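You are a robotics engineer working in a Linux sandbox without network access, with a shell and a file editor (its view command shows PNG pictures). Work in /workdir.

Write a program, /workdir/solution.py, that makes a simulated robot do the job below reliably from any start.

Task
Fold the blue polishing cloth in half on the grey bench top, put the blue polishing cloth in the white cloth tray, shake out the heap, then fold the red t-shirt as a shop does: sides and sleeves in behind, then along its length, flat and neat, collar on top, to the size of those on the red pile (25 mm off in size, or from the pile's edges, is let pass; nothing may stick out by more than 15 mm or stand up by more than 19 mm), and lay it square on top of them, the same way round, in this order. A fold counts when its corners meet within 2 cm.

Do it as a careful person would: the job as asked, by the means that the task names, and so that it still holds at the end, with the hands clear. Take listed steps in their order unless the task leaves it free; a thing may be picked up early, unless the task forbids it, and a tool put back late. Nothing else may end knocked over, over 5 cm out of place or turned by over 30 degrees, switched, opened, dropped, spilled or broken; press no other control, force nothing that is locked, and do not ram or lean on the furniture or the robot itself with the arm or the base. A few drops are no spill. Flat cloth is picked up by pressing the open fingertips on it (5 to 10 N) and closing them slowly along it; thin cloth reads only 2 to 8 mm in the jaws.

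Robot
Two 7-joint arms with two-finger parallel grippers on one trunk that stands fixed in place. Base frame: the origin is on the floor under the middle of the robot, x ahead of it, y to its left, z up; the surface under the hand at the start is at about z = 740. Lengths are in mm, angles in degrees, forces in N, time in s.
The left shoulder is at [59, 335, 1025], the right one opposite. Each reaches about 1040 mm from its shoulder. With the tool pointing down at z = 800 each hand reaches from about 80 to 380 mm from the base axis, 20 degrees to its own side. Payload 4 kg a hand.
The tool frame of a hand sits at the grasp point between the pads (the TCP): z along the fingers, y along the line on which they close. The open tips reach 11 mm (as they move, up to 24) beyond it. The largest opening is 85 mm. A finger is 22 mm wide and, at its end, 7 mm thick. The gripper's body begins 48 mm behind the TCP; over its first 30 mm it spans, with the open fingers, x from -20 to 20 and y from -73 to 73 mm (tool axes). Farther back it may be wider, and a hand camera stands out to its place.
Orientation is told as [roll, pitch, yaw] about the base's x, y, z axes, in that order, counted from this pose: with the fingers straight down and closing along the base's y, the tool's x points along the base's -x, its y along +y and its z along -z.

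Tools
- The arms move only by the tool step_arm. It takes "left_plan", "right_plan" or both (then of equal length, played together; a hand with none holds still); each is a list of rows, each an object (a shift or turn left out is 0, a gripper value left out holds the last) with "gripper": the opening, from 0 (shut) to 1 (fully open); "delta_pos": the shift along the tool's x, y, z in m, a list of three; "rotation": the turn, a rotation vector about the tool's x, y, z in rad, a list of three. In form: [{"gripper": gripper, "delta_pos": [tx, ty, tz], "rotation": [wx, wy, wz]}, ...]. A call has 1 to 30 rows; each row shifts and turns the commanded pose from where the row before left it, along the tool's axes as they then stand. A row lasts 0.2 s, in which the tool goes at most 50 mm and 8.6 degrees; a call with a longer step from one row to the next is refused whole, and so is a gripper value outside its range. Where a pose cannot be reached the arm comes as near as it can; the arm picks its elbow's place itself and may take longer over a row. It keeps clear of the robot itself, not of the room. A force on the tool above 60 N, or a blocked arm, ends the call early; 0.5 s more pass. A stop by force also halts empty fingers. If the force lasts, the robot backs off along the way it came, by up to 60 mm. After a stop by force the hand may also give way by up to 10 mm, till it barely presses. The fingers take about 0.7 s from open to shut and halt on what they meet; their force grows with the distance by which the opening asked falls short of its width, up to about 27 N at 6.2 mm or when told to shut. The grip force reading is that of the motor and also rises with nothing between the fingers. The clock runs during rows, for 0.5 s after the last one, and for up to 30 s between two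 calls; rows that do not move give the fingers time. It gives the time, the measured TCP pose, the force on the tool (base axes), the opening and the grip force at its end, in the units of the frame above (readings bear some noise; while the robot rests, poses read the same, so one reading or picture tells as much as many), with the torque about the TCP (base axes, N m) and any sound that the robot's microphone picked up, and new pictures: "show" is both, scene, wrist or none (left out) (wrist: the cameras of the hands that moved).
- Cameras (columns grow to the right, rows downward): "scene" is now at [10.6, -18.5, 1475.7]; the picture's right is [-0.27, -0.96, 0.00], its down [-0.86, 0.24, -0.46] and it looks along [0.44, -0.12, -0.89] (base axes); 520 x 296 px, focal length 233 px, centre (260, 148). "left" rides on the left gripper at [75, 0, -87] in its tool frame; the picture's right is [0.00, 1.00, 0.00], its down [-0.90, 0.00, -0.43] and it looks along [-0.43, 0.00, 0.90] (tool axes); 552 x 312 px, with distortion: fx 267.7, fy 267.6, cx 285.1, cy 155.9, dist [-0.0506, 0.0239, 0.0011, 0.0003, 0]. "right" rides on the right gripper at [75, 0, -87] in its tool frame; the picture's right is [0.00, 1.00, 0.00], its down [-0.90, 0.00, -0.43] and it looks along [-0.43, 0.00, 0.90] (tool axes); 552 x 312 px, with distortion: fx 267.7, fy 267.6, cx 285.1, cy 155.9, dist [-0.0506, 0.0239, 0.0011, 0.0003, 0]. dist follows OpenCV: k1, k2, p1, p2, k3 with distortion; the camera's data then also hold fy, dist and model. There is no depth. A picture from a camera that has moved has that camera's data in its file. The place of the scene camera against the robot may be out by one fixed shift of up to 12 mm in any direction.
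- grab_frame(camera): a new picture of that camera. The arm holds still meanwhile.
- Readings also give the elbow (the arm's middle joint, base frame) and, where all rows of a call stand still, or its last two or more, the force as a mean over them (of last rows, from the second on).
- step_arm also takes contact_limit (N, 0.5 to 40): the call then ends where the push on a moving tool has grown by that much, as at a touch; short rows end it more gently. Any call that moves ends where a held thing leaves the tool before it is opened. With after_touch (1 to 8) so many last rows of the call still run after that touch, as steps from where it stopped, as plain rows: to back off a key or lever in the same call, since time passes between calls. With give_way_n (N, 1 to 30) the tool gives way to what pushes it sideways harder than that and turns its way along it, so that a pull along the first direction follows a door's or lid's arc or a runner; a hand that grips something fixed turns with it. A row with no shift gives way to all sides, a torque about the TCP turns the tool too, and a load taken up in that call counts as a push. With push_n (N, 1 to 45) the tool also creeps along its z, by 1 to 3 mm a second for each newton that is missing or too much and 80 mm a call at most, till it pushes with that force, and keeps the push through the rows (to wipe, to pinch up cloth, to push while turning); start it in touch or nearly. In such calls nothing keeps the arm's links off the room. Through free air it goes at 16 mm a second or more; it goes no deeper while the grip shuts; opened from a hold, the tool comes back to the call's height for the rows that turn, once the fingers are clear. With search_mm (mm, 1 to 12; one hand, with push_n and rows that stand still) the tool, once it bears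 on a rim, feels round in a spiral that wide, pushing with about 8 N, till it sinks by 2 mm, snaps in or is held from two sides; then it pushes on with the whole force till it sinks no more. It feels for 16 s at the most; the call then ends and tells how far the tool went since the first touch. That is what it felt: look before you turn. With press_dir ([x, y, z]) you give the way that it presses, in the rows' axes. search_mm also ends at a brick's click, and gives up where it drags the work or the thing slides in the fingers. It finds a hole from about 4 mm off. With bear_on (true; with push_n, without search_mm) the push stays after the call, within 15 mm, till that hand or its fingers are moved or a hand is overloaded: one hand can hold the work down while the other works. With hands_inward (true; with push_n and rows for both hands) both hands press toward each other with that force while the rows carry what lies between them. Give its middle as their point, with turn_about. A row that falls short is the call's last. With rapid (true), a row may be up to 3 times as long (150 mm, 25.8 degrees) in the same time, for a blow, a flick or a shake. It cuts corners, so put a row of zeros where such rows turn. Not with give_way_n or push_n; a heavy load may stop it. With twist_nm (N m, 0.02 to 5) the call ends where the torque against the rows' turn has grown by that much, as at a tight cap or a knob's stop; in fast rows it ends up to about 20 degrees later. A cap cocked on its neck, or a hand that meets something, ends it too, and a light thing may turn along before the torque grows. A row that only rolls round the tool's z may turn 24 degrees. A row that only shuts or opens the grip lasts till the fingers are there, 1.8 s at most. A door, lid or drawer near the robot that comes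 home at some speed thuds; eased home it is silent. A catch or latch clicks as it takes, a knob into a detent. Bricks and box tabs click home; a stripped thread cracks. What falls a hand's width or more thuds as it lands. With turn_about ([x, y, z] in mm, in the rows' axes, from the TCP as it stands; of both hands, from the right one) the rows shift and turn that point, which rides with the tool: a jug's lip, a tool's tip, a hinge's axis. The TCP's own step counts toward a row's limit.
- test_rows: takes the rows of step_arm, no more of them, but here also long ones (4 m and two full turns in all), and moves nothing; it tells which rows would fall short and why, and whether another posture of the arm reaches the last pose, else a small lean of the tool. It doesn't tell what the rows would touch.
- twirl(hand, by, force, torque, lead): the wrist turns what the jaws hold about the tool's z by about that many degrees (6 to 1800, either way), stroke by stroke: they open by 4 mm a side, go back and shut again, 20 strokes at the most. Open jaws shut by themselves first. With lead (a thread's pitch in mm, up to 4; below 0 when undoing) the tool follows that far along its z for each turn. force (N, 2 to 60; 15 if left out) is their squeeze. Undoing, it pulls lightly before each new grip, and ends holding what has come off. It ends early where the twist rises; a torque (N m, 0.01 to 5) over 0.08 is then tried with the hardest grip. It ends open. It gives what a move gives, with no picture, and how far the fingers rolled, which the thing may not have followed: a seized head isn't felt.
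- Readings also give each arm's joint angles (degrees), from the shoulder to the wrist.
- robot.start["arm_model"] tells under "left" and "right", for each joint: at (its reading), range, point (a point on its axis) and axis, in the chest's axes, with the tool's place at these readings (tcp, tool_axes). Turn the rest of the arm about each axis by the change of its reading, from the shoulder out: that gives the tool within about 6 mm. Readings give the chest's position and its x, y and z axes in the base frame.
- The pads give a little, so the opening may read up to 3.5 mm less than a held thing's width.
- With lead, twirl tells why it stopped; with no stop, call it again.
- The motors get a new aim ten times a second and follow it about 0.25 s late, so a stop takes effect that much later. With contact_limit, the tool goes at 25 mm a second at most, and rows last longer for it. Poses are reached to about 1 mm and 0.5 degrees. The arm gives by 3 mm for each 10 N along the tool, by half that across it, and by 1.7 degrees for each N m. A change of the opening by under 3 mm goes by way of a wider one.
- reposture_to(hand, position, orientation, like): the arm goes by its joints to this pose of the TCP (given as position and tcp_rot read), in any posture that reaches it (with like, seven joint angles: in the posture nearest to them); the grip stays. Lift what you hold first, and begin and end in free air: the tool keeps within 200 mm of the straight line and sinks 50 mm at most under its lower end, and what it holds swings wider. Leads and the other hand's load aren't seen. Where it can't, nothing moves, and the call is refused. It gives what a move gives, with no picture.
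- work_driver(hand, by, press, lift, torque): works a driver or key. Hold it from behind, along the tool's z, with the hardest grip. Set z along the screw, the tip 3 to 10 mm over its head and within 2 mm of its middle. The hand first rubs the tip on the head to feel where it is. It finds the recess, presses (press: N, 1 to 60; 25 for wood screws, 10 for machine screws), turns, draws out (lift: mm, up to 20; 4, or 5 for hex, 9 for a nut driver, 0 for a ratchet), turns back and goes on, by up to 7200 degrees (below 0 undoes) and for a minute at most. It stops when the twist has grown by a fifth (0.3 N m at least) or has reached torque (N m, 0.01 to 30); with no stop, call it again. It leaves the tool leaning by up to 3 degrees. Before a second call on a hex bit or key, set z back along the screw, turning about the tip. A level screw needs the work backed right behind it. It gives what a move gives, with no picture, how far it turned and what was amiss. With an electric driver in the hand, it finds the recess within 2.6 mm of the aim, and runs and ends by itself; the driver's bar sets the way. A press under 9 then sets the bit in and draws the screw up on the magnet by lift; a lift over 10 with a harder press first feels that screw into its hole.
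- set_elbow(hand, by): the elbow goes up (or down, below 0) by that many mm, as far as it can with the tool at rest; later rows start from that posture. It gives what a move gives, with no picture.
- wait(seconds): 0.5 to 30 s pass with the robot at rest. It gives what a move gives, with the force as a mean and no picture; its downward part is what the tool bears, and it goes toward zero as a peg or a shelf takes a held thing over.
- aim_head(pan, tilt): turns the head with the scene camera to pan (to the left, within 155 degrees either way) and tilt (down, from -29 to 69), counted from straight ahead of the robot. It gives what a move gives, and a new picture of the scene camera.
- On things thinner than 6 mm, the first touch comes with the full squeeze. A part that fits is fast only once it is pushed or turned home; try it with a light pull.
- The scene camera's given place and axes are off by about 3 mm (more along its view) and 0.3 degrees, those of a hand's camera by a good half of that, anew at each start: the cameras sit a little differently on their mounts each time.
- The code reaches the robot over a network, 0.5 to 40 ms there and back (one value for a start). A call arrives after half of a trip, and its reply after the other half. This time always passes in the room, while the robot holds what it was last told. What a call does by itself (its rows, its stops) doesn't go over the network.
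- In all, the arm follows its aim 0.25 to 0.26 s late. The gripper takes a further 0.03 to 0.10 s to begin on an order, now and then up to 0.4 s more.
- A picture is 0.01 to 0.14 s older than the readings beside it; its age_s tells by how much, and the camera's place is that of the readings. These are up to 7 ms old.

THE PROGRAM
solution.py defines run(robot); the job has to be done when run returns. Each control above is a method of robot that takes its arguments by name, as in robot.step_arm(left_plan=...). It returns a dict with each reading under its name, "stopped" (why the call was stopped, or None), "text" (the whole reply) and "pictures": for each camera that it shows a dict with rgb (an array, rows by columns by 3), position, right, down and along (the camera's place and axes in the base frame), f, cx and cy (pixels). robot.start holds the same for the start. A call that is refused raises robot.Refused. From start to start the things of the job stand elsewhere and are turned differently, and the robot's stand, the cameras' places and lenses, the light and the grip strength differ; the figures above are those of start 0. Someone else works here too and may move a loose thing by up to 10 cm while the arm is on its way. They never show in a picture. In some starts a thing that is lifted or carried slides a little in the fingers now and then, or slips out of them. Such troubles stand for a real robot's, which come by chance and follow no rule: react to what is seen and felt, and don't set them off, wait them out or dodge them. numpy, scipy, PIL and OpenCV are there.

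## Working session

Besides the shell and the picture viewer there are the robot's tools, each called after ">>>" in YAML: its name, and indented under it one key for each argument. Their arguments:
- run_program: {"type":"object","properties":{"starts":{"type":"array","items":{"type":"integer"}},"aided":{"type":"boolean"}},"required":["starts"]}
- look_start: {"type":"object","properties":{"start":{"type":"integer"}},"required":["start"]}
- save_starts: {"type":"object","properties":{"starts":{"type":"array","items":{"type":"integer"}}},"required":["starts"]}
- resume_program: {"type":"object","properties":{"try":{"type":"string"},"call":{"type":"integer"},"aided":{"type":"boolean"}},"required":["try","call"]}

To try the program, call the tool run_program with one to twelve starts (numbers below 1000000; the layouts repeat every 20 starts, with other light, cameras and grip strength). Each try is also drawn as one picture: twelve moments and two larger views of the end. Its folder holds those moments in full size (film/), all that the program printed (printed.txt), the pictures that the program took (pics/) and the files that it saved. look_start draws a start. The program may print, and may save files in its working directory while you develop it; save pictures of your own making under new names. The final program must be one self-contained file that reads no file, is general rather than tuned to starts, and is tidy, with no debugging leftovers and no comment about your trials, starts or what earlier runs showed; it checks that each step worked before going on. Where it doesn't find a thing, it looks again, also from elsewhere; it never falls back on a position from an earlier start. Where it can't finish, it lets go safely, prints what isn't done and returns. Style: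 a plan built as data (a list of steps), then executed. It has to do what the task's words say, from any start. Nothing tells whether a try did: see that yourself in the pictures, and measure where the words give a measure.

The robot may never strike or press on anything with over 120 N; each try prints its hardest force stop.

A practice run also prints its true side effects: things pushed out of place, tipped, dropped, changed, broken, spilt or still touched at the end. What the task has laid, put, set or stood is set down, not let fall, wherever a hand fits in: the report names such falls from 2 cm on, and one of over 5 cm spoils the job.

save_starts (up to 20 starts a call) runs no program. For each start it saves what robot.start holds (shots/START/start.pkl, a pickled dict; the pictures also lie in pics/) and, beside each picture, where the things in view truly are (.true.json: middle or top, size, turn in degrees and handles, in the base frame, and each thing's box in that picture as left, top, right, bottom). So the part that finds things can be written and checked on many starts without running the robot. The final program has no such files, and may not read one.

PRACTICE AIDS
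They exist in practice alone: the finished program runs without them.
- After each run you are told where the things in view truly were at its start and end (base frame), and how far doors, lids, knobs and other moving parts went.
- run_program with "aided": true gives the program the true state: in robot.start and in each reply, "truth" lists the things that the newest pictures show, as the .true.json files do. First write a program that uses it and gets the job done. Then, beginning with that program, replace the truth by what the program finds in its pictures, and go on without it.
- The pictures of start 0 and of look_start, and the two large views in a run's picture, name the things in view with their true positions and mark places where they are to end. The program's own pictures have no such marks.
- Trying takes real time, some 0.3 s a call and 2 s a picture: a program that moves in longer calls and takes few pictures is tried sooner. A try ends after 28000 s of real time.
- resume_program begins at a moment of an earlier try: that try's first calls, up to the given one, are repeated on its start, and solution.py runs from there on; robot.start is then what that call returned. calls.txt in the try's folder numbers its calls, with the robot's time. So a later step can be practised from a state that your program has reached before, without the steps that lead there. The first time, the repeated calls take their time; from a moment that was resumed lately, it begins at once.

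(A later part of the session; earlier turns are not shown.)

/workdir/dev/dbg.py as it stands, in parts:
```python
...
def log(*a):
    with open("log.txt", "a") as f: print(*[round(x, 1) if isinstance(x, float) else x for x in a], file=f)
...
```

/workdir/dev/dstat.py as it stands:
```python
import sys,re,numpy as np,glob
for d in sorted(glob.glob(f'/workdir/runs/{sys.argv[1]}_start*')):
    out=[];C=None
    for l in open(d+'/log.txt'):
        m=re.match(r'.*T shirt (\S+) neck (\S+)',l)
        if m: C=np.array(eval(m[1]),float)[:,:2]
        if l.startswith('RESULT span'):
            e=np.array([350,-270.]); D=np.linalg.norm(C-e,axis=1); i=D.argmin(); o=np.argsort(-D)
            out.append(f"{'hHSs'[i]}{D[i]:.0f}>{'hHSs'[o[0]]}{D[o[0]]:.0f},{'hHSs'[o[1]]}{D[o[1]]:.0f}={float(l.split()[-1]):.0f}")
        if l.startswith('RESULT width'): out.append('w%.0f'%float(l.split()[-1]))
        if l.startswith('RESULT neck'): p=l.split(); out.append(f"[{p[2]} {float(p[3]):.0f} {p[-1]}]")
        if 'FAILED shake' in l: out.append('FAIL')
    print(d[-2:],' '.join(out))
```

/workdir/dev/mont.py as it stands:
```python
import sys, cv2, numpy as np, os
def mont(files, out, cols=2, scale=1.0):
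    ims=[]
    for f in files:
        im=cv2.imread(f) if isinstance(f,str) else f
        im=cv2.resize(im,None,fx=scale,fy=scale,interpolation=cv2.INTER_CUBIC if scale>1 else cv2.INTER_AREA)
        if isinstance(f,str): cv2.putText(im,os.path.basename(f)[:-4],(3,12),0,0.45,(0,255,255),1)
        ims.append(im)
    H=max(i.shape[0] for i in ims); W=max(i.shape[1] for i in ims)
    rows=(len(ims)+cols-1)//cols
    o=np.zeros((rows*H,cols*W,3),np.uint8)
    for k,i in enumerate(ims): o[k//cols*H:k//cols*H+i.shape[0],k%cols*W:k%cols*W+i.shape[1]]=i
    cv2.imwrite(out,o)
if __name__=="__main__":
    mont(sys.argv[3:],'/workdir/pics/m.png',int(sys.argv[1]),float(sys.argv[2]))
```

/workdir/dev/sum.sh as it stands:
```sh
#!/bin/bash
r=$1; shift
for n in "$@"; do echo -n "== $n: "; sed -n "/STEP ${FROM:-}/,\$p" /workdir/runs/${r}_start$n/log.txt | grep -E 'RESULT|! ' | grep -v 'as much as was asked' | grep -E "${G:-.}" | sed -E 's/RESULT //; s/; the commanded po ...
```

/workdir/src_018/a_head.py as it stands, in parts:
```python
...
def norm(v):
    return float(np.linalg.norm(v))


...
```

View /workdir/pics/m.png

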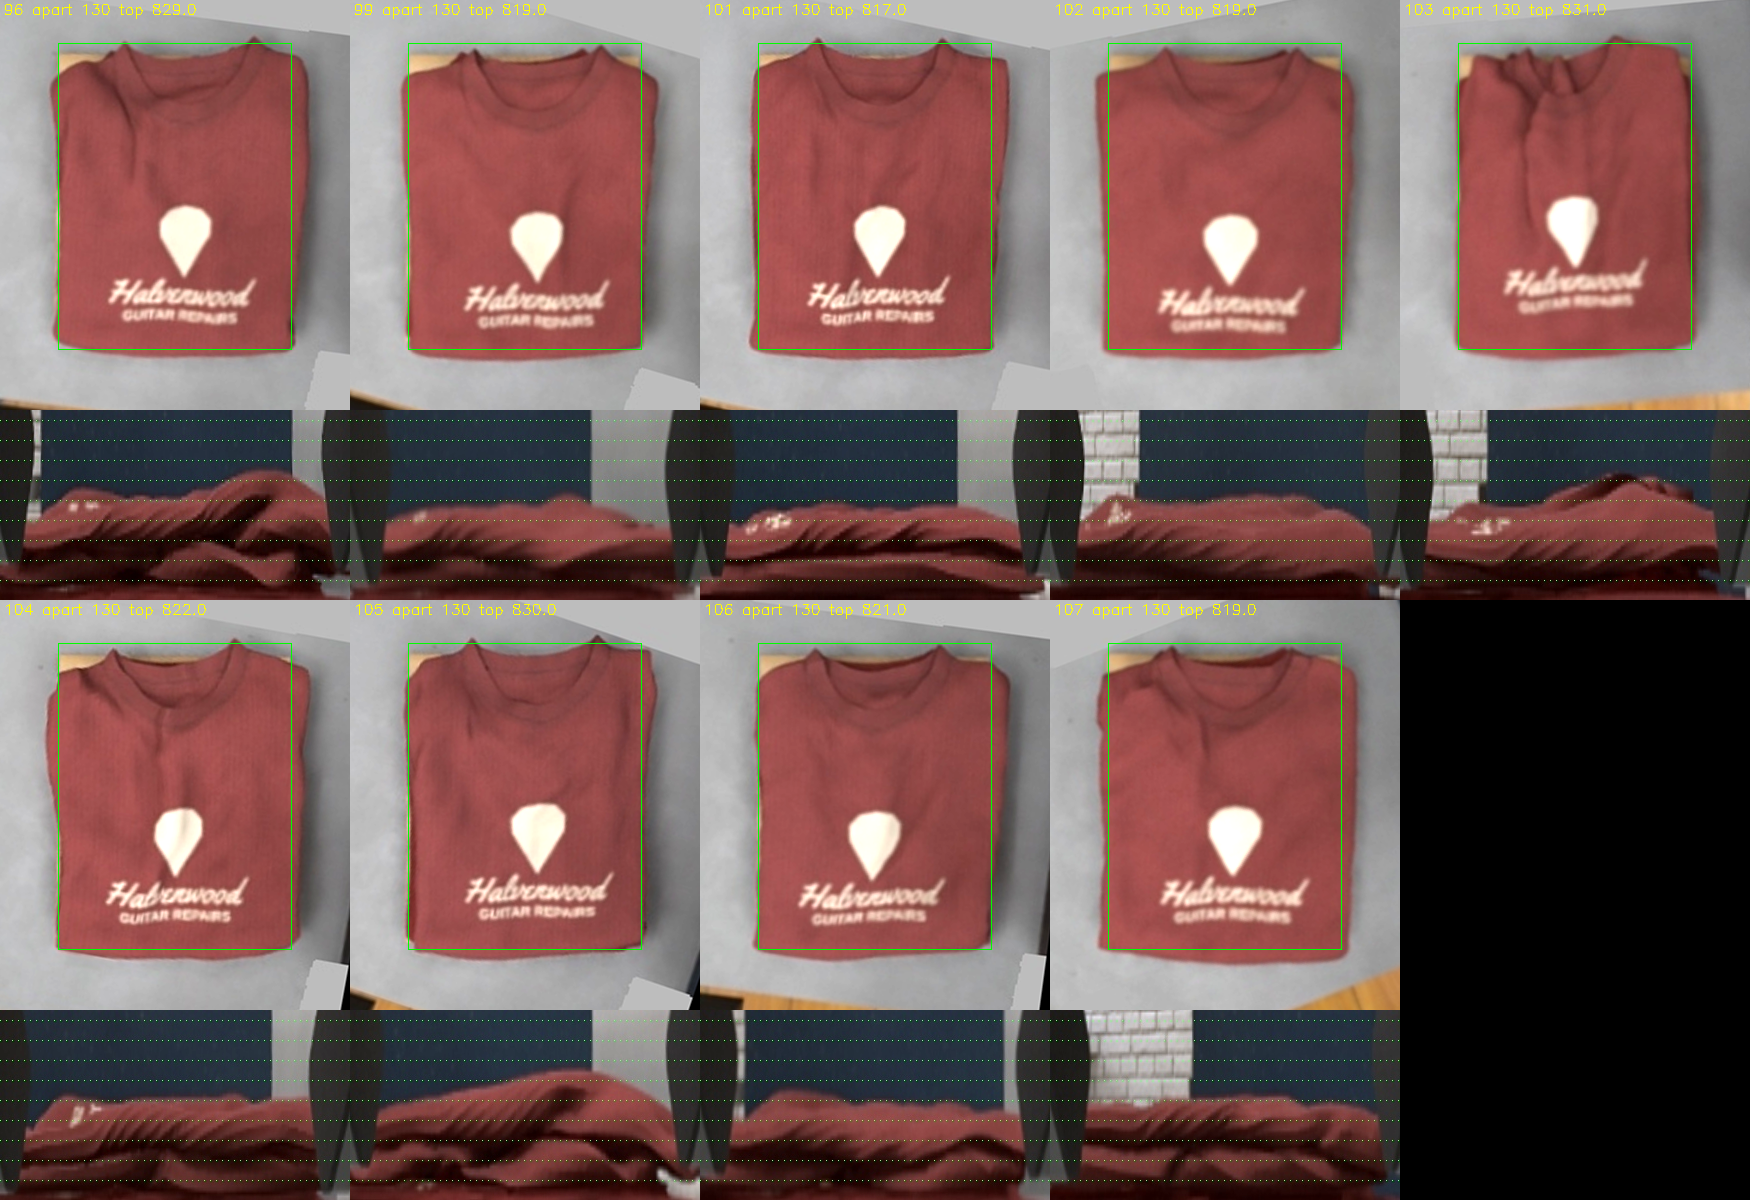

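```bash
cd /workdir; sed -i 's/e=np.array(\[350,-270.\])/e=np.array([345,-240.])/' dev/dstat.py; python dev/dstat.py 019; python dev/dstat.py 018; grep -n -B8 -A8 'slipped\|left the' runs/019_start97/log.txt | cut -c1-220 | head -60
```

```text
00 S23>h726,s587=760 w758 [4.2 -22 up] s17>H665,S644=676 H12>s616,h460=660 s22>S642,H606=681 h30>S715,H409=758 w779 [4.7 40 down] S36>h733,s588=758 w760 [5.3 -44 up] s275>H637,h630=689 H67>s631,S542=661 s26>H635,S623=668 S118>h520,s430=559 h19>S638,s454=737 w761 [4.3 53 down] FAIL
01 S13>h720,s616=743 w737 [3.3 -44 up]
02 h71>S676,H418=700 S16>h639,s515=681 h23>S747,s526=759 w758 [4.2 46 down] s22>S659,H653=695 H37>s636,S531=692 s235>h637,H617=680 S52>h643,s594=678 h11>S670,s447=746 w724 [5.0 32 down] s189>H658,h595=693 H22>s713,S397=728 w758 [4.2 41 up]
03 S23>s627,h593=670 s12>H689,S672=718 H9>s696,S415=718 w747 [3.0 42 up]
04 S53>h712,s616=732 w744 [3.2 -45 down] s64>H653,S554=679 w730 [2.4 -48 down] S20>h706,s606=737 w738 [2.5 -44 up]
05 S13>s624,h602=671 s8>H670,S663=690 S17>s673,h634=704 FAIL H17>s702,S415=747 w756 [5.1 23 up] S15>h741,s658=765 w786 [3.4 -43 up]
06 S36>h716,s641=755 w785 [3.3 -46 up]
07 S27>h727,s627=763 w788 [2.9 -43 up]
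96 S52>h705,s606=729 w768 [3.6 -50 up] h19>S759,s534=780 w779 [2.3 41 down] S42>h730,s566=754 w759 [3.4 -45 up]
97 FAIL FAIL FAIL FAIL FAIL FAIL FAIL FAIL FAIL FAIL FAIL FAIL
98 h68>S647,H356=668 S8>h634,s633=684 s4>H660,S619=691 S143>h539,s533=563 s12>S618,H591=678 w672 [7.3 7 down] h56>S708,H437=733 w741 [7.1 35 down] S161>h693,H550=722 w712 [6.5 -19 down] S13>h706,s628=731 w742 [5.0 -23 up] s16>S648,H626=680 S13>s677,h658=697 FAIL
99 S25>h719,s612=757 w755 [3.1 -42 up]
84 S35>h681,s474=721 h28>S637,s479=732 w735 [6.8 -32 down] s45>H691,S646=736 H11>s558,S525=714 s109>H550,h500=653 FAIL s67>H592,S509=667 H30>s583,S475=688 s133>H628,h572=664 FAIL H78>s513,S355=646 s251>h599,H496=680
85 S41>s610,h559=689 s14>S658,H643=710 S19>h663,s584=734 w743 [4.4 -32 down] s44>H649,S649=728 H70>s549,S537=693 s188>H658,h569=723 w728 [6.5 62 down] h20>S645,s482=717 S239>H629,h624=704 h61>s462,S429=686 s233>H651,h516=704 w711 [6.7 66 down]
86 S51>h698,s614=755 w794 [3.1 -42 up]
87 S106>h647,s568=734 h42>S694,s489=751 w740 [2.8 52 down] S60>h661,s558=688 h47>S656,s482=728 w746 [3.7 47 down] S65>h669,s580=699 h44>S638,s507=722 w746 [6.1 32 down] s27>S511,h229=576 S80>h693,s522=733 w740 [2.6 -48 up]
88 h65>S665,H423=696 S52>h697,s621=746 w768 [4.2 -40 up]
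89 S38>s616,h553=675 s29>H648,S639=707 H14>s536,S444=684 s143>H649,h543=683 w729 [6.9 51 down] S47>s659,h632=711 s21>H611,S527=705 H62>s641,h433=691 w712 [4.2 41 up]
90 S42>h676,s460=736 h32>S725,s511=754 w774 [2.6 41 down] S62>s652,h637=722 s10>H739,S574=760 w784 [2.8 -44 down] S45>h678,s658=715 s21>S558,H357=648 S38>s612,h601=679 s15>H714,S579=760 w773 [2.3 -39 down] S36>h674,s649=714
91 S40>s622,h613=678 s34>H698,S652=743 w762 [3.1 -42 down] S56>h652,s634=704 h40>S719,s501=752 w748 [3.8 43 down] S47>s659,h599=704 s28>H685,S604=719 w726 [4.2 -41 down] S57>h639,s606=682 h35>S716,s489=748 w770 [4.6 46 down] S35>s635,h597=710
92 S39>h673,s550=742 w732 [3.3 -43 up]
93 
94 S59>h705,s612=760 w772 [3.7 -42 up]
95 S43>h702,s610=753 w748 [4.4 -41 up] s42>H625,S554=722 H41>s651,h418=700 s40>H652,S613=727 w709 [4.3 -36 down] S36>h678,s651=718 h37>S708,H392=736 w733 [3.8 41 down] S36>h730,s624=771 w766 [3.6 -43 up]
103-   T shirt [[380,-118,742],[405,-136,742],[363,-220,762],[383,-197,741]] neck [483,-193,809] top 893.0 open 0.1
104-[84 165s t=146.1] pinch/press 1 | l [418,-251,766] F[2.9,0.6,6.2] o53.2 j[54,68,-14,44,15,69,-6]
105-   T shirt [[380,-118,742],[404,-135,742],[358,-223,759],[379,-195,741]] neck [482,-196,806] top 891.0 open 0.1
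106-[85 196s t=148.8] pinch/stroke 11 | l [416,-253,774] F[2.0,-0.7,11.2] o6.8 j[54,67,-14,44,14,69,-6]
107-   T shirt [[380,-118,742],[404,-135,742],[362,-237,766],[378,-194,741]] neck [479,-203,801] top 888.0 open 0.1
108-[86 271s t=156.3] draw_out/carry 30 | l [723,434,1584] F[-0.2,-0.9,-1.6] o5.8 j[-7,15,14,39,-28,44,19]
109-   T shirt [[735,379,832],[667,340,1058],[705,407,1537],[696,478,1046]] neck [702,452,1421] top 1579.0 open 0.1
110-[87 297s t=157.4] draw_out/carry 4 | l [756,451,1589] F[-2.4,-0.1,2.6] o0.1 j[-7,18,13,42,-28,32,21] 
111:    ! stopped in row 3 (left hand): the held thing left the tool; the commanded pose is now the measured one
112-   T shirt [[773,423,742],[678,421,746],[637,480,782],[865,452,492]] neck [624,552,500] top 838.0 open 0.1
113:RESULT FAILED shake_out the robot stopped (stopped in row 3 (left hand): the held thing left the tool; the commanded pose is now the measured one)
114-STEP let_go 87
115-[88 341s t=160.8] attempt/let_go 3 | l [763,453,1580] F[0.3,0.5,-0.6] o50.1 j[-7,18,13,42,-28,32,21] | r [500,-325,1174] F[0.9,0.4,-0.7] o50.6 j[-35,19,-17,73,-32,94,98]
116-   T shirt [[818,832,12],[651,821,12],[585,524,3],[847,573,21]] neck [706,726,32] top 87.0 open 0.2
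117-[89 342s t=161.5] attempt/let_go 1 | l [763,453,1581] F[-0.4,0.3,0.6] o50.1 j[-7,18,13,42,-28,32,21] | r [500,-325,1175] F[-0.1,-0.6,0.0] o50.6 j[-35,19,-17,72,-32,95,98]
118-STEP shake_out 89
119-[90 344s t=164.9] overview/begin 14 | l [503,471,1176] F[0.6,-0.5,0.3] o84.8 j[-42,30,-7,54,-31,110,108] | r [500,-325,1172] F[0.5,-0.3,0.4] o84.8 j[-35,19,-17,73,-31,95,98]
120-   see v093_shirt NOTHING
121-[94 347s t=167.8] close_up/begin 10 | l [504,470,1175] F[-0.4,-0.6,-0.8] o84.8 j[-41,30,-7,54,-31,110,108] | r [531,-521,1253] F[0.1,0.2,1.1] o84.8 j[-26,19,2,47,-8,99,25]
```

```bash
cd /workdir; for r in 012 013 014 015 016 017 018 019; do grep -H -B1 -E '! .*(slip|left the|leaves)' runs/${r}_start*/log.txt 2>/dev/null | cut -c1-200; done | head -60
```

```text
runs/012_start15/log.txt-[48 74s t=78.4] stow_cloth/carry 27 | l [754,167,802] F[0.1,-0.1,3.6] o2.3 j[5,59,-21,63,29,46,-122] | r [759,-30,804] F[0.4,-0.5,4.1] o0.0 j[15,61,-5,57,-16,42,-93] 
runs/012_start15/log.txt:    ! stopped in row 3 (right hand): the held thing left the tool; the commanded pose is now the measured one
--
runs/012_start15/log.txt-[62 95s t=100.5] stow_cloth/carry 27 | l [744,172,806] F[0.8,-0.1,3.6] o2.4 j[8,57,-17,64,29,47,-129] | r [764,-27,808] F[1.7,0.3,2.7] o0.2 j[7,66,-13,52,-27,47,-73] 
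runs/012_start15/log.txt:    ! stopped in row 3 (right hand): the held thing left the tool; the commanded pose is now the measured one
--
runs/012_start18/log.txt-[50 85s t=99.2] stow_cloth/carry 27 | l [761,169,807] F[0.5,0.0,0.5] o2.1 j[14,62,2,50,0,58,-104] | r [760,-27,811] F[0.4,0.5,-0.6] o0.0 j[15,66,-5,44,-15,57,-97] 
runs/012_start18/log.txt:    ! stopped in row 4 (right hand): the held thing left the tool; the commanded pose is now the measured one
--
runs/012_start19/log.txt-[84 363s t=188.4] draw_out/pinch 6 | l [640,296,769] F[0.1,-0.9,5.5] o51.1 j[7,53,8,77,-9,50,7] 
runs/012_start19/log.txt:    ! stopped in row 6 (left hand): the held thing left the tool; the commanded pose is now the measured one
runs/013_start20/log.txt-[175 549s t=335.2] lay_by_tip/carry 19 | l [649,-20,828] F[0.3,-0.5,1.2] o0.0 j[28,64,-10,40,9,76,-16] 
runs/013_start20/log.txt:    ! stopped in row 4 (left hand): the held thing left the tool; the commanded pose is now the measured one
--
runs/013_start21/log.txt-[59 163s t=129.2] stow_cloth/carry 24 | l [456,306,804] F[-0.8,-0.9,2.3] o1.9 j[9,31,8,121,-10,24,-82] | r [451,112,802] F[-1.7,1.1,4.9] o0.0 j[30,58,-43,76,46,60,8] 
runs/013_start21/log.txt:    ! stopped in row 3 (right hand): the held thing left the tool; the commanded pose is now the measured one
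--
runs/013_start21/log.txt-[85 246s t=186.3] lay_by_tip/carry 16 | l [808,-19,796] F[0.3,0.7,-3.3] o0.0 j[43,73,25,41,11,45,-61] 
runs/013_start21/log.txt:    ! stopped in row 3 (left hand): the held thing left the tool; the commanded pose is now the measured one
--
runs/013_start21/log.txt-[107 314s t=229.3] lay_by_edge/carry 25 | l [732,216,843] F[-0.3,0.5,1.9] o1.5 j[7,44,-3,91,8,12,-7] | r [750,10,822] F[0.0,-1.3,-6.3] o0.0 j[29,56,5,68,-8,25,6] 
runs/013_start21/log.txt:    ! stopped in row 4 (right hand): the held thing left the tool; the commanded pose is now the measured one
--
runs/013_start23/log.txt-[53 159s t=120.7] stow_cloth/carry 21 | l [465,313,817] F[0.6,-0.6,0.5] o2.6 j[9,28,8,125,-10,15,-85] | r [467,127,821] F[-0.1,1.7,2.2] o0.1 j[31,56,-43,77,54,60,5] 
runs/013_start23/log.txt:    ! stopped in row 4 (right hand): the held thing left the tool; the commanded pose is now the measured one
--
runs/013_start24/log.txt-[70 189s t=153.5] stow_cloth/carry 5 | l [500,304,798] F[-0.6,0.0,-0.4] o0.0 j[10,33,9,118,-14,20,-80] | r [498,117,801] F[0.9,1.8,3.1] o2.1 j[30,58,-41,73,51,59,10] 
runs/013_start24/log.txt:    ! stopped in row 3 (left hand): the held thing left the tool; the commanded pose is now the measured one
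--
runs/013_start25/log.txt-[77 236s t=166.4] lay_by_tip/carry 15 | l [577,102,804] F[1.1,-1.2,5.2] o28.2 j[28,48,8,81,-8,50,-63] 
runs/013_start25/log.txt:    ! stopped in row 3 (left hand): the held thing left the tool; the commanded pose is now the measured one
--
runs/013_start30/log.txt-[40 108s t=75.6] stow_cloth/carry 27 | l [724,156,801] F[-3.4,-0.1,-5.5] o2.1 j[20,58,10,60,-7,53,-103] | r [719,-40,794] F[-2.1,0.4,-5.5] o0.0 j[13,70,-42,44,46,69,47] 
runs/013_start30/log.txt:    ! stopped in row 3 (right hand): the held thing left the tool; the commanded pose is now the measured one
runs/014_start32/log.txt-[82 210s t=170.1] lay_by_tip/carry 19 | l [704,146,812] F[-0.9,1.2,-3.0] o0.2 j[10,63,-16,47,15,71,75] 
runs/014_start32/log.txt:    ! stopped in row 3 (left hand): the held thing left the tool; the commanded pose is now the measured one
--
runs/014_start32/log.txt-[115 303s t=244.3] lay_by_edge/carry 30 | l [808,266,795] F[1.4,-1.0,3.9] o0.0 j[1,59,-8,64,11,33,-6] | r [798,49,788] F[-0.5,-0.2,-2.5] o2.1 j[23,69,-12,45,15,38,-7] 
runs/014_start32/log.txt:    ! stopped in row 3 (left hand): the held thing left the tool; the commanded pose is now the measured one
--
runs/014_start35/log.txt-[118 402s t=264.3] lay_by_edge/carry 30 | l [796,194,808] F[-0.3,-1.0,-6.6] o2.0 j[8,55,-5,71,8,24,-5] | r [765,4,799] F[-0.3,1.5,-4.5] o0.2 j[28,60,7,61,-12,31,8] 
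runs/014_start35/log.txt:    ! stopped in row 3 (right hand): the held thing left the tool; the commanded pose is now the measured one
--
runs/014_start36/log.txt-[100 346s t=231.4] lay_by_edge/carry 30 | l [748,251,1051] F[0.4,0.3,-2.9] o2.4 j[5,26,-2,94,4,11,-3] | r [751,44,1053] F[-0.1,-0.6,-1.1] o0.0 j[26,37,-4,72,6,21,-5] 
runs/014_start36/log.txt:    ! stopped in row 11 (right hand): the held thing left the tool; the commanded pose is now the measured one
--
runs/014_start37/log.txt-[151 502s t=334.7] lay_by_edge/carry 30 | l [753,231,962] F[0.3,0.5,4.8] o2.1 j[5,34,-4,91,12,13,-10] | r [747,31,948] F[-1.1,0.4,-4.5] o0.0 j[27,44,-1,73,0,21,1] 
runs/014_start37/log.txt:    ! stopped in row 7 (right hand): the held thing left the tool; the commanded pose is now the measured one
--
runs/014_start38/log.txt-[94 254s t=187.7] lay_by_tip/carry 19 | l [772,181,953] F[-0.3,-1.3,-3.5] o0.0 j[12,38,-1,85,11,16,-10] 
runs/014_start38/log.txt:    ! stopped in row 12 (left hand): the held thing left the tool; the commanded pose is now the measured one
--
runs/014_start39/log.txt-[52 123s t=97.7] lay_by_tip/pinch 1 | l [428,315,768] F[-0.6,0.0,3.1] o44.0 j[-43,75,-84,120,80,77,27] 
runs/014_start39/log.txt:    ! stopped in row 1 (left hand): the held thing left the tool; the commanded pose is now the measured one
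--
runs/014_start42/log.txt-[66 175s t=133.5] lay_by_edge/carry 30 | l [734,240,1048] F[0.1,0.2,1.7] o2.4 j[6,24,-2,96,4,10,-3] | r [737,53,1046] F[-0.9,0.7,0.8] o0.1 j[30,36,2,75,-6,19,5] 
runs/014_start42/log.txt:    ! stopped in row 10 (right hand): the held thing left the tool; the commanded pose is now the measured one
--
runs/014_start43/log.txt-[183 550s t=367.5] lay_by_edge/carry 30 | l [757,173,811] F[1.8,-0.2,4.8] o0.1 j[10,51,-4,82,11,17,-9] | r [777,-6,785] F[-0.9,1.7,-4.3] o6.1 j[24,62,-1,59,2,30,-1] 
runs/014_start43/log.txt:    ! stopped in row 3 (left hand): the held thing left the tool; the commanded pose is now the measured one
```

```bash
cd /workdir; grep -H -B1 -E '! .*(left the tool)' runs/0*_start*/log.txt | grep -E 'draw_out|throw|spread|fold_side|stack|slide_tray|halve' | sed -E 's/runs\///; s/\/log.txt//; s/ j\[[^]]*\]//g; s/ F\[[^]]*\]//g' | cut -c1-170; for k in draw_out throw spread fold_side stack halve stow_cloth; do echo -n "$k "; grep -h "$k/pinch\|$k/carry" runs/01*_start*/log.txt | grep -c "$k/carry"; done; grep -h 'FAILED' runs/01[5-9]_start*/log.txt | cut -c15-110 | sort | uniq -c | sort -rn
```

```text
012_start19-[84 363s t=188.4] draw_out/pinch 6 | l [640,296,769] o51.1 
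015_start45-[112 891s t=270.1] throw/pinch 1 | l [796,187,764] o44.4 | r [352,-294,770] o44.3 
015_start46-[185 1844s t=479.2] spread/pinch 6 | l [645,-187,767] o43.8 | r [268,-154,763] o45.2 
015_start48-[123 1020s t=277.3] throw/carry 13 | l [476,361,823] o0.0 | r [364,-274,821] o4.7 
015_start51-[189 659s t=366.5] halve/carry 25 | l [767,248,806] o2.0 | r [769,33,797] o0.1 
015_start55-[260 2760s t=619.1] spread/carry 30 | l [661,96,813] o0.0 | r [440,-193,810] o4.0 
018_start84-[155 1646s t=361.4] draw_out/carry 28 | l [667,394,1536] o0.0 
019_start105-[133 828s t=340.6] draw_out/carry 27 | l [655,394,1522] o0.0 
019_start97-[87 297s t=157.4] draw_out/carry 4 | l [756,451,1589] o0.1 
draw_out 685
throw 554
spread 365
fold_side 120
stack 121
halve 82
stow_cloth 87
     11 shake_out the red t-shirt is not to be seen
     10 the left hand holds nothing
      7 check_stacked the t-shirt does not lie neat and square on the pile
      5 lay_flat the t-shirt does not come to lie flat
      4 the robot stopped (stopped in row 4 (right hand): the held thing left the tool; the commanded po
      4 fold_cloth the blue cloth does not come to lie folded
      3 the robot stopped (stopped in row 3 (left hand): the held thing left the tool; the commanded pos
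      3 the blue cloth does not lie folded in the tray
      3 fold_cloth the left hand holds nothing
      2 shake_out it takes too long
      2 fold_cloth the robot stopped (stopped in row 4 (left hand): the held thing left the tool; the co
      2 fold_cloth the robot stopped (stopped in row 3 (left hand): the held thing left the tool; the co
      2 check_stowed the blue cloth does not lie folded in the tray
      1 unpark_tray the right hand holds nothing
      1 the robot stopped (stopped in row 3 (right hand): the held thing left the tool; the commanded po
      1 the cloth is no longer where it was seen
      1 shake_out the t-shirt does not fall open
      1 shake_out the robot stopped (stopped in row 4 (left hand): the held thing left the tool; the com
      1 shake_out the robot stopped (stopped in row 3 (left hand): the held thing left the tool; the com
      1 shake_out the robot stopped (stopped in row 26 (left hand): the force on the tool passed its lim
      1 shake_out the robot stopped (stopped in row 23 (left hand): the held thing left the tool; the co
      1 shake_out the robot stopped (stopped in row 21 (left hand): the held thing left the tool; the co
      1 shake_out the robot stopped (stopped in row 1 (right hand): the held thing left the tool; the co
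      1 shake_out the left hand holds nothing
      1 lay_flat the robot stopped (stopped in row 6 (right hand): the held thing left the tool; the com
      1 lay_flat the robot stopped (stopped in row 4 (left hand): the held thing left the tool; the comm
      1 fold_cloth the robot stopped (stopped in row 4 (right hand): the held thing left the tool; the c
      1 fold_cloth the robot stopped (stopped in row 12 (right hand): the held thing left the tool; the 
```

```bash
cd /workdir; cat > dev/sv.sh <<'E'
#!/bin/bash
# last flat view, after far fold, strip: sv.sh run scale cols starts...
r=$1; s=$2; c=$3; shift 3; cd /workdir/dev
a=$(for n in "$@"; do echo $r:$n:-3 $r:$n:-2 $r:$n:-1; done)
H0=${H0:-70} python tv.py $s $c $a
E
chmod +x dev/sv.sh; dev/sv.sh 019 1.25 3 96 103 105 101; G='wider|flat|fold ' dev/sum.sh 019 96 99 101 102 103 104 105 106 107
```

```text
== 96: wider 0.4 356;flat 5.0 -93 up hem -677 51 471 area 311;FAILED lay_flat the t-shirt does not come to lie flat;wider -1.1 350;flat 4.5 -94 up hem -678 49 470 area 305;wider 6.7 365;flat 3.4 -94 up hem -673 60 476 area 307;fold 1 held 4.5 3.3;fold -1 held 4.7 3.9;
== 99: wider 12 373;flat 2.2 -93 up hem -669 45 466 area 304;fold 1 held 3.8 4.5;fold -1 held 4.0 3.4;
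== 101: wider 4.1 367;flat 2.1 -95 up hem -666 34 469 area 307;fold 1 held 3.5 4.4;fold -1 held 3.1 3.4;
== 102: wider -2.9 331;flat 3.3 -98 up hem -674 -42 461 area 301;fold 1 held 5.1 4.1;fold -1 held 6.9 4.2;
== 103: wider 2.4 348;flat 1.2 -96 up hem -663 -38 461 area 296;fold 1 held 6.1 5.3;fold -1 held 5.9 6.3;
== 104: wider -0.0 354;flat 2.4 -93 up hem -675 19 449 area 307;fold 1 held 3.7 3.3;fold -1 held 3.7 3.7;
== 105: wider 1.2 363;flat 2.4 -94 up hem -669 36 472 area 304;fold 1 held 6.4 5.2;fold -1 held 3.9 6.2;
== 106: wider -0.4 353;flat 3.2 -91 up hem -669 53 463 area 297;fold 1 held 4.8 4.4;fold -1 held 4.9 3.3;
== 107: wider 0.2 361;flat 1.9 -95 up hem -675 36 459 area 303;fold 1 held 4.4 3.9;fold -1 held 5.2 3.6;
```

View /workdir/pics/m.png

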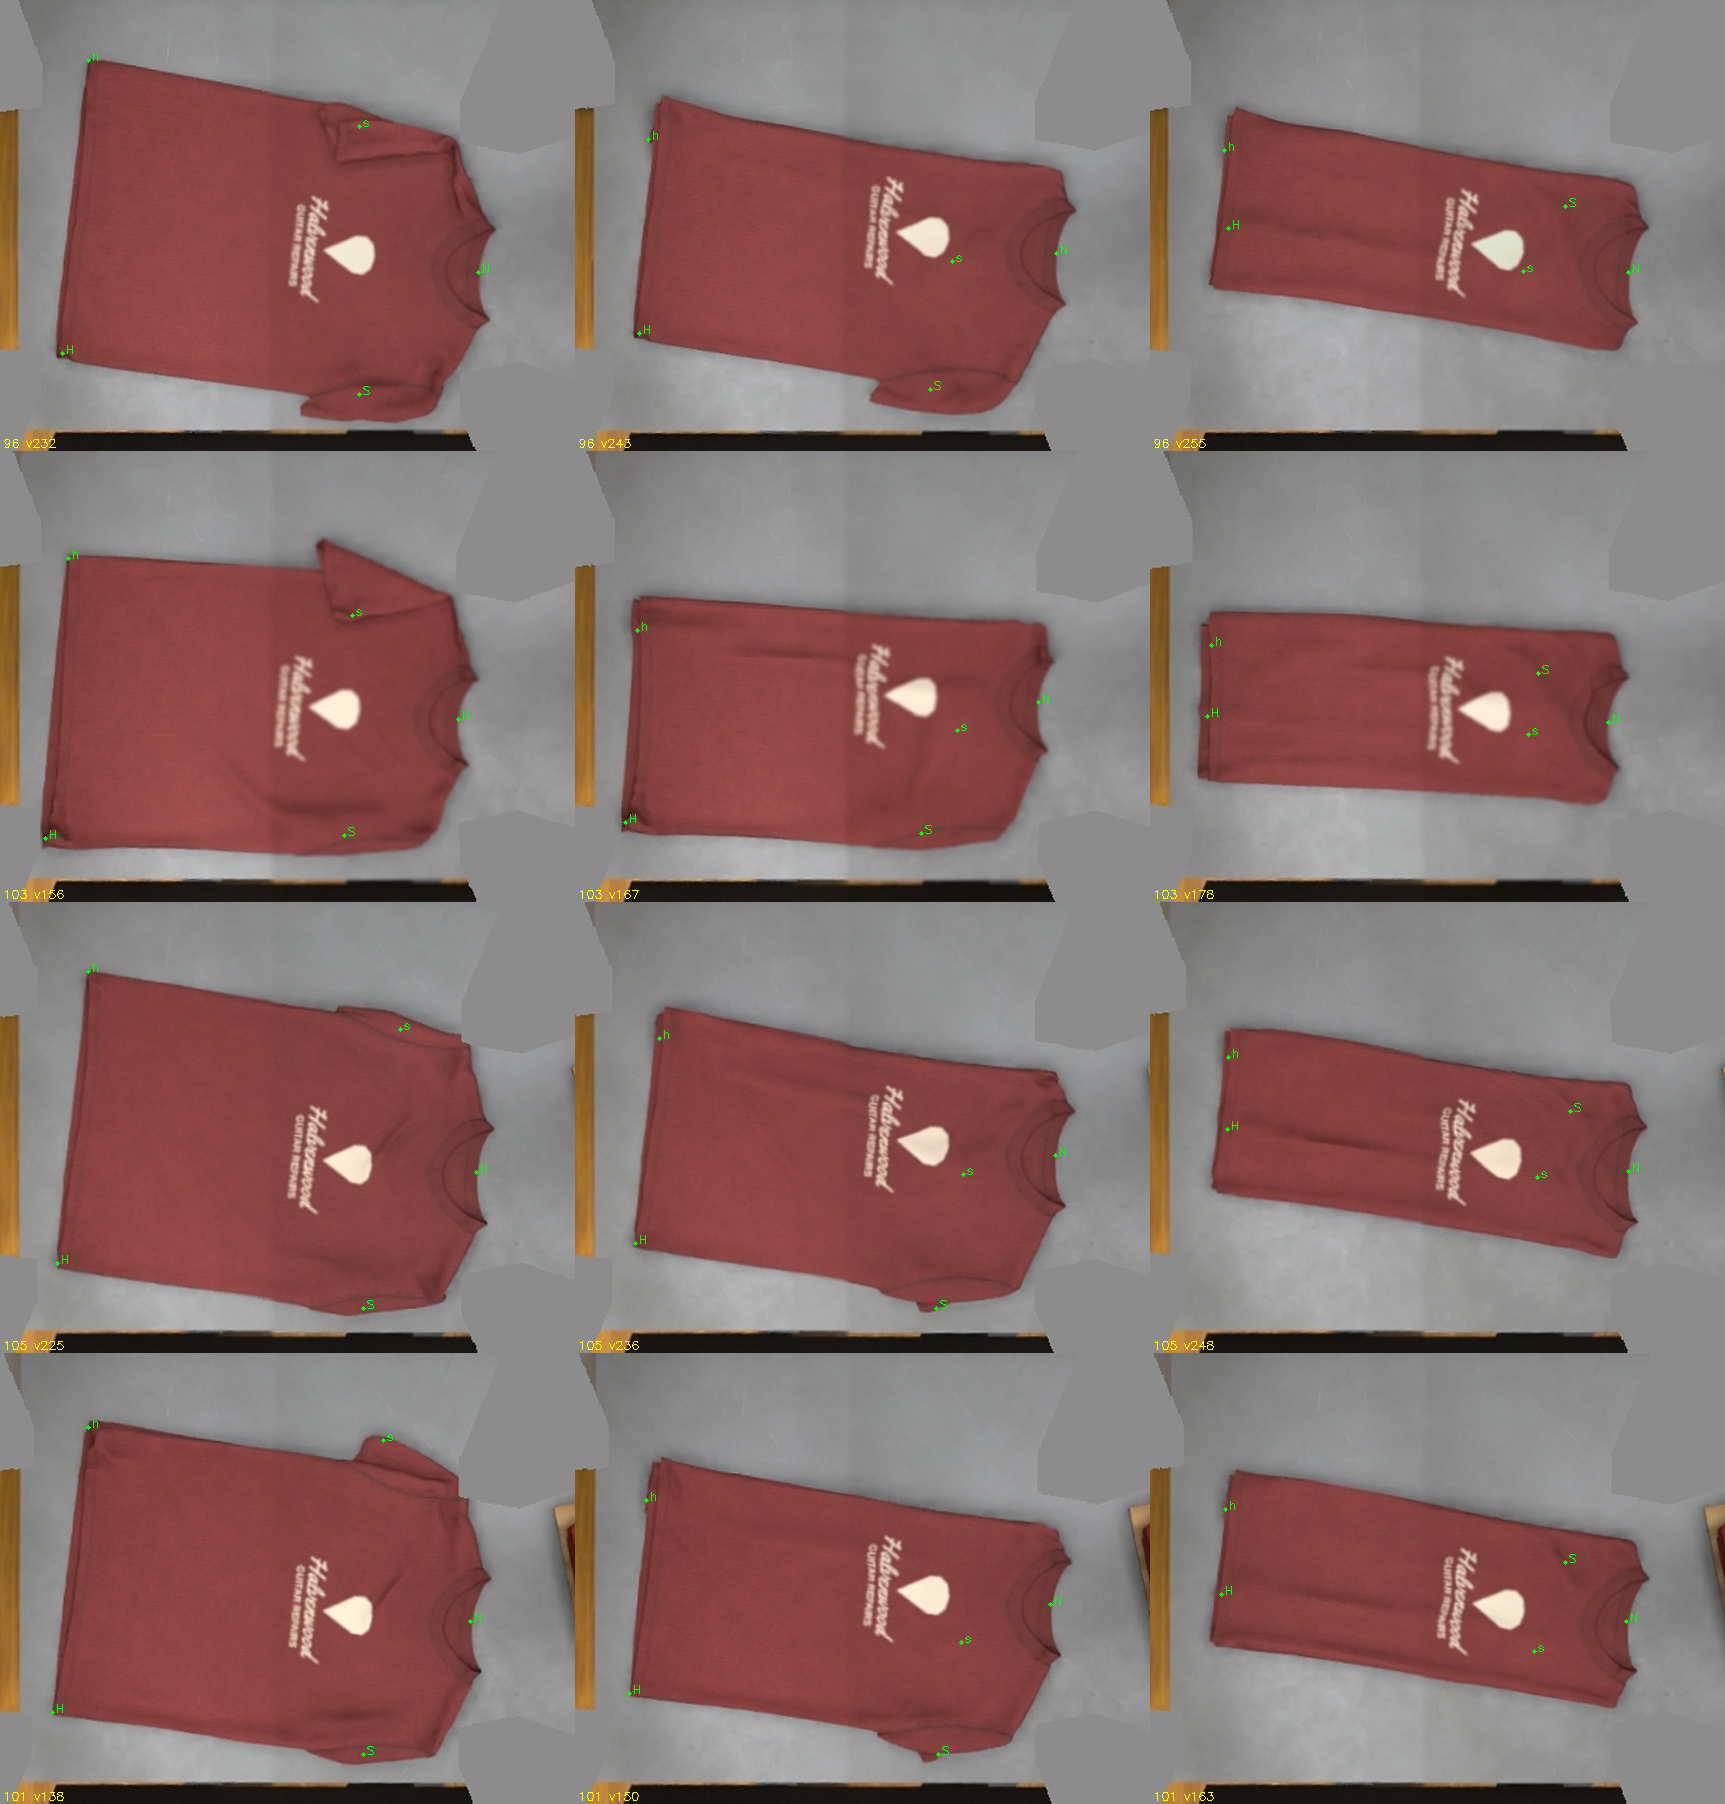

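```bash
cd /workdir; cat > dev/t18.py <<'E'
import sys,re,numpy as np
np.set_printoptions(precision=0,suppress=True,linewidth=200)
for n in sys.argv[2:]:
    step='';print('==',n)
    for l in open(f'/workdir/runs/{sys.argv[1]}_start{n}/log.txt'):
        if l.startswith('STEP'): step=l.split()[1]
        m=re.match(r'.*T shirt (\S+) neck (\S+) top (\S+)',l)
        if m: C=np.array(eval(m[1])+[eval(m[2])],float); top=m[3]
        if step!='stack': continue
        p=re.match(r'\s+see v\d+_pile (\S+) (\S+)',l)
        if p: print(' pile',p[1],p[2])
        h=re.match(r'\[.*\] (\S+) \d+ \| l (\S+) .*\| r (\S+) ',l)
        if h: what=h[1];L,R=np.array(eval(h[2]),float),np.array(eval(h[3]),float)
        if m and ('carry' in what or 'stroke' in what):
            y=(L-R)*(1,1,0);y/=np.linalg.norm(y);x=np.array([y[1],-y[0],0])
            print(' ',what[-6:],*[k+str(np.round((c-(L+R)/2)@np.c_[x,y,(0,0,1)]).astype(int).tolist()).replace(' ','') for k,c in zip('hHSsN',C)],top)
E
python dev/t18.py 019 96 103 105 104 107 106 99 101 102
```

```text
== 96
 pile [472,-576,784] 7.5
  stroke h[-300,81,-28] H[-276,-34,-28] S[197,70,-25] s[147,-43,-29] N[312,-18,-28] 783.0
  /carry h[20,90,-338] H[-13,-37,-307] S[36,33,-251] s[3,28,-242] N[35,-15,-337] 1127.0
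  /carry h[47,66,-322] H[16,-39,-290] S[45,20,-230] s[11,20,-214] N[62,-12,-308] 1179.0
  /carry h[284,105,-28] H[278,-25,-28] S[236,42,-22] s[206,31,-34] N[319,5,-40] 842.0
== 103
 pile [458,-588,784] -5.3
  stroke h[-267,73,-28] H[-272,-42,-28] S[191,62,-25] s[187,-36,-24] N[311,-2,-28] 780.0
  /carry h[20,71,-306] H[-2,-76,-310] S[38,58,-231] s[-1,24,-255] N[56,11,-334] 1123.0
  /carry h[31,52,-284] H[27,-59,-300] S[47,54,-202] s[8,30,-224] N[95,23,-300] 1174.0
  /carry h[35,58,-282] H[32,-55,-298] S[48,58,-196] s[12,33,-220] N[96,31,-296] 1174.0
  /carry h[269,61,-48] H[276,-70,-44] S[232,55,-20] s[210,38,-40] N[324,19,-40] 847.0
  /carry h[275,67,-31] H[279,-63,-30] S[232,58,-6] s[212,41,-27] N[323,22,-28] 842.0
== 105
 pile [492,-572,784] 18.7
  stroke h[-281,96,-28] H[-270,-14,-29] S[209,66,-24] s[168,-44,-26] N[311,-20,-28] 778.0
  /carry h[30,80,-322] H[8,-36,-314] S[33,59,-246] s[-7,6,-230] N[21,-8,-338] 1129.0
  /carry h[40,62,-304] H[39,-27,-290] S[49,55,-215] s[10,-1,-205] N[40,-10,-308] 1173.0
  /carry h[258,85,-26] H[273,-20,-32] S[221,72,-20] s[198,19,-22] N[316,11,-38] 839.0
== 104
 pile [502,-597,784] 10.2
  stroke h[-278,46,-28] H[-284,-58,-28] S[183,66,-19] s[182,-64,-29] N[310,-10,-28] 783.0
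  /carry h[22,63,-317] H[-1,-44,-308] S[20,10,-253] s[-10,-20,-238] N[37,0,-332] 1130.0
  /carry h[18,40,-290] H[39,-55,-296] S[45,-7,-229] s[22,-30,-207] N[61,5,-297] 1173.0
  /carry h[280,64,-37] H[279,-47,-30] S[243,-4,-8] s[217,-1,-27] N[308,19,-35] 838.0
== 107
 pile [473,-544,784] -21.5
  stroke h[-290,96,-28] H[-269,-17,-28] S[188,61,-23] s[168,7,-19] N[307,-15,-28] 781.0
  /carry h[34,103,-324] H[-8,-47,-305] S[42,31,-228] s[4,45,-237] N[39,-12,-329] 1131.0
  /carry h[36,67,-307] H[24,-43,-289] S[55,11,-214] s[18,50,-214] N[69,4,-298] 1183.0
  /carry h[40,64,-308] H[22,-48,-288] S[54,7,-214] s[21,48,-214] N[68,0,-298] 1182.0
  /carry h[292,96,-34] H[259,-42,-26] S[228,10,-20] s[207,64,-26] N[313,3,-38] 838.0
== 106
 pile [458,-608,784] 7.6
  stroke h[-288,76,-28] H[-277,-34,-29] S[209,52,-25] s[170,-78,-29] N[308,-11,-28] 783.0
  /carry h[24,67,-324] H[-7,-60,-312] S[36,27,-254] s[-9,16,-238] N[39,-2,-332] 1126.0
  /carry h[42,42,-300] H[27,-55,-294] S[47,19,-230] s[2,11,-212] N[58,-3,-302] 1173.0
  /carry h[287,67,-27] H[286,-59,-26] S[247,22,-15] s[205,15,-33] N[304,7,-36] 838.0
== 99
 pile [487,-532,784] 16.5
  stroke h[-298,61,-28] H[-284,-43,-29] S[186,89,-24] s[167,-67,-29] N[305,-12,-26] 777.0
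  /carry h[18,73,-326] H[-5,-39,-318] S[42,69,-236] s[7,-4,-236] N[46,-19,-330] 1121.0
  /carry h[17,49,-308] H[23,-36,-310] S[42,66,-214] s[10,3,-212] N[74,3,-306] 1172.0
  /carry h[282,85,-32] H[295,-22,-30] S[239,48,-22] s[202,23,-32] N[309,11,-36] 834.0
== 101
 pile [484,-526,784] 11.9
  stroke h[-293,75,-28] H[-280,-56,-28] S[200,77,-21] s[173,-69,-29] N[311,1,-28] 779.0
  /carry h[22,83,-322] H[-9,-60,-313] S[41,37,-252] s[0,39,-245] N[38,3,-336] 1128.0
  /carry h[43,55,-302] H[27,-61,-299] S[53,26,-235] s[14,26,-221] N[68,1,-308] 1176.0
  /carry h[287,90,-24] H[279,-52,-26] S[235,20,-26] s[219,40,-34] N[320,12,-36] 832.0
== 102
 pile [515,-538,784] -11.5
  stroke h[-288,60,-28] H[-297,-43,-28] S[181,77,-19] s[179,-65,-29] N[306,-7,-28] 779.0
  /carry h[20,71,-316] H[5,-57,-330] S[48,43,-232] s[-6,18,-246] N[39,-5,-330] 1126.0
  /carry h[44,58,-294] H[30,-43,-314] S[55,20,-216] s[3,22,-220] N[60,8,-300] 1179.0
  /carry h[259,70,-74] H[278,-55,-74] S[222,-3,-58] s[195,14,-72] N[310,-10,-82] 874.0
  /carry h[289,74,-30] H[305,-55,-30] S[235,0,-14] s[222,12,-33] N[317,-10,-37] 833.0
```

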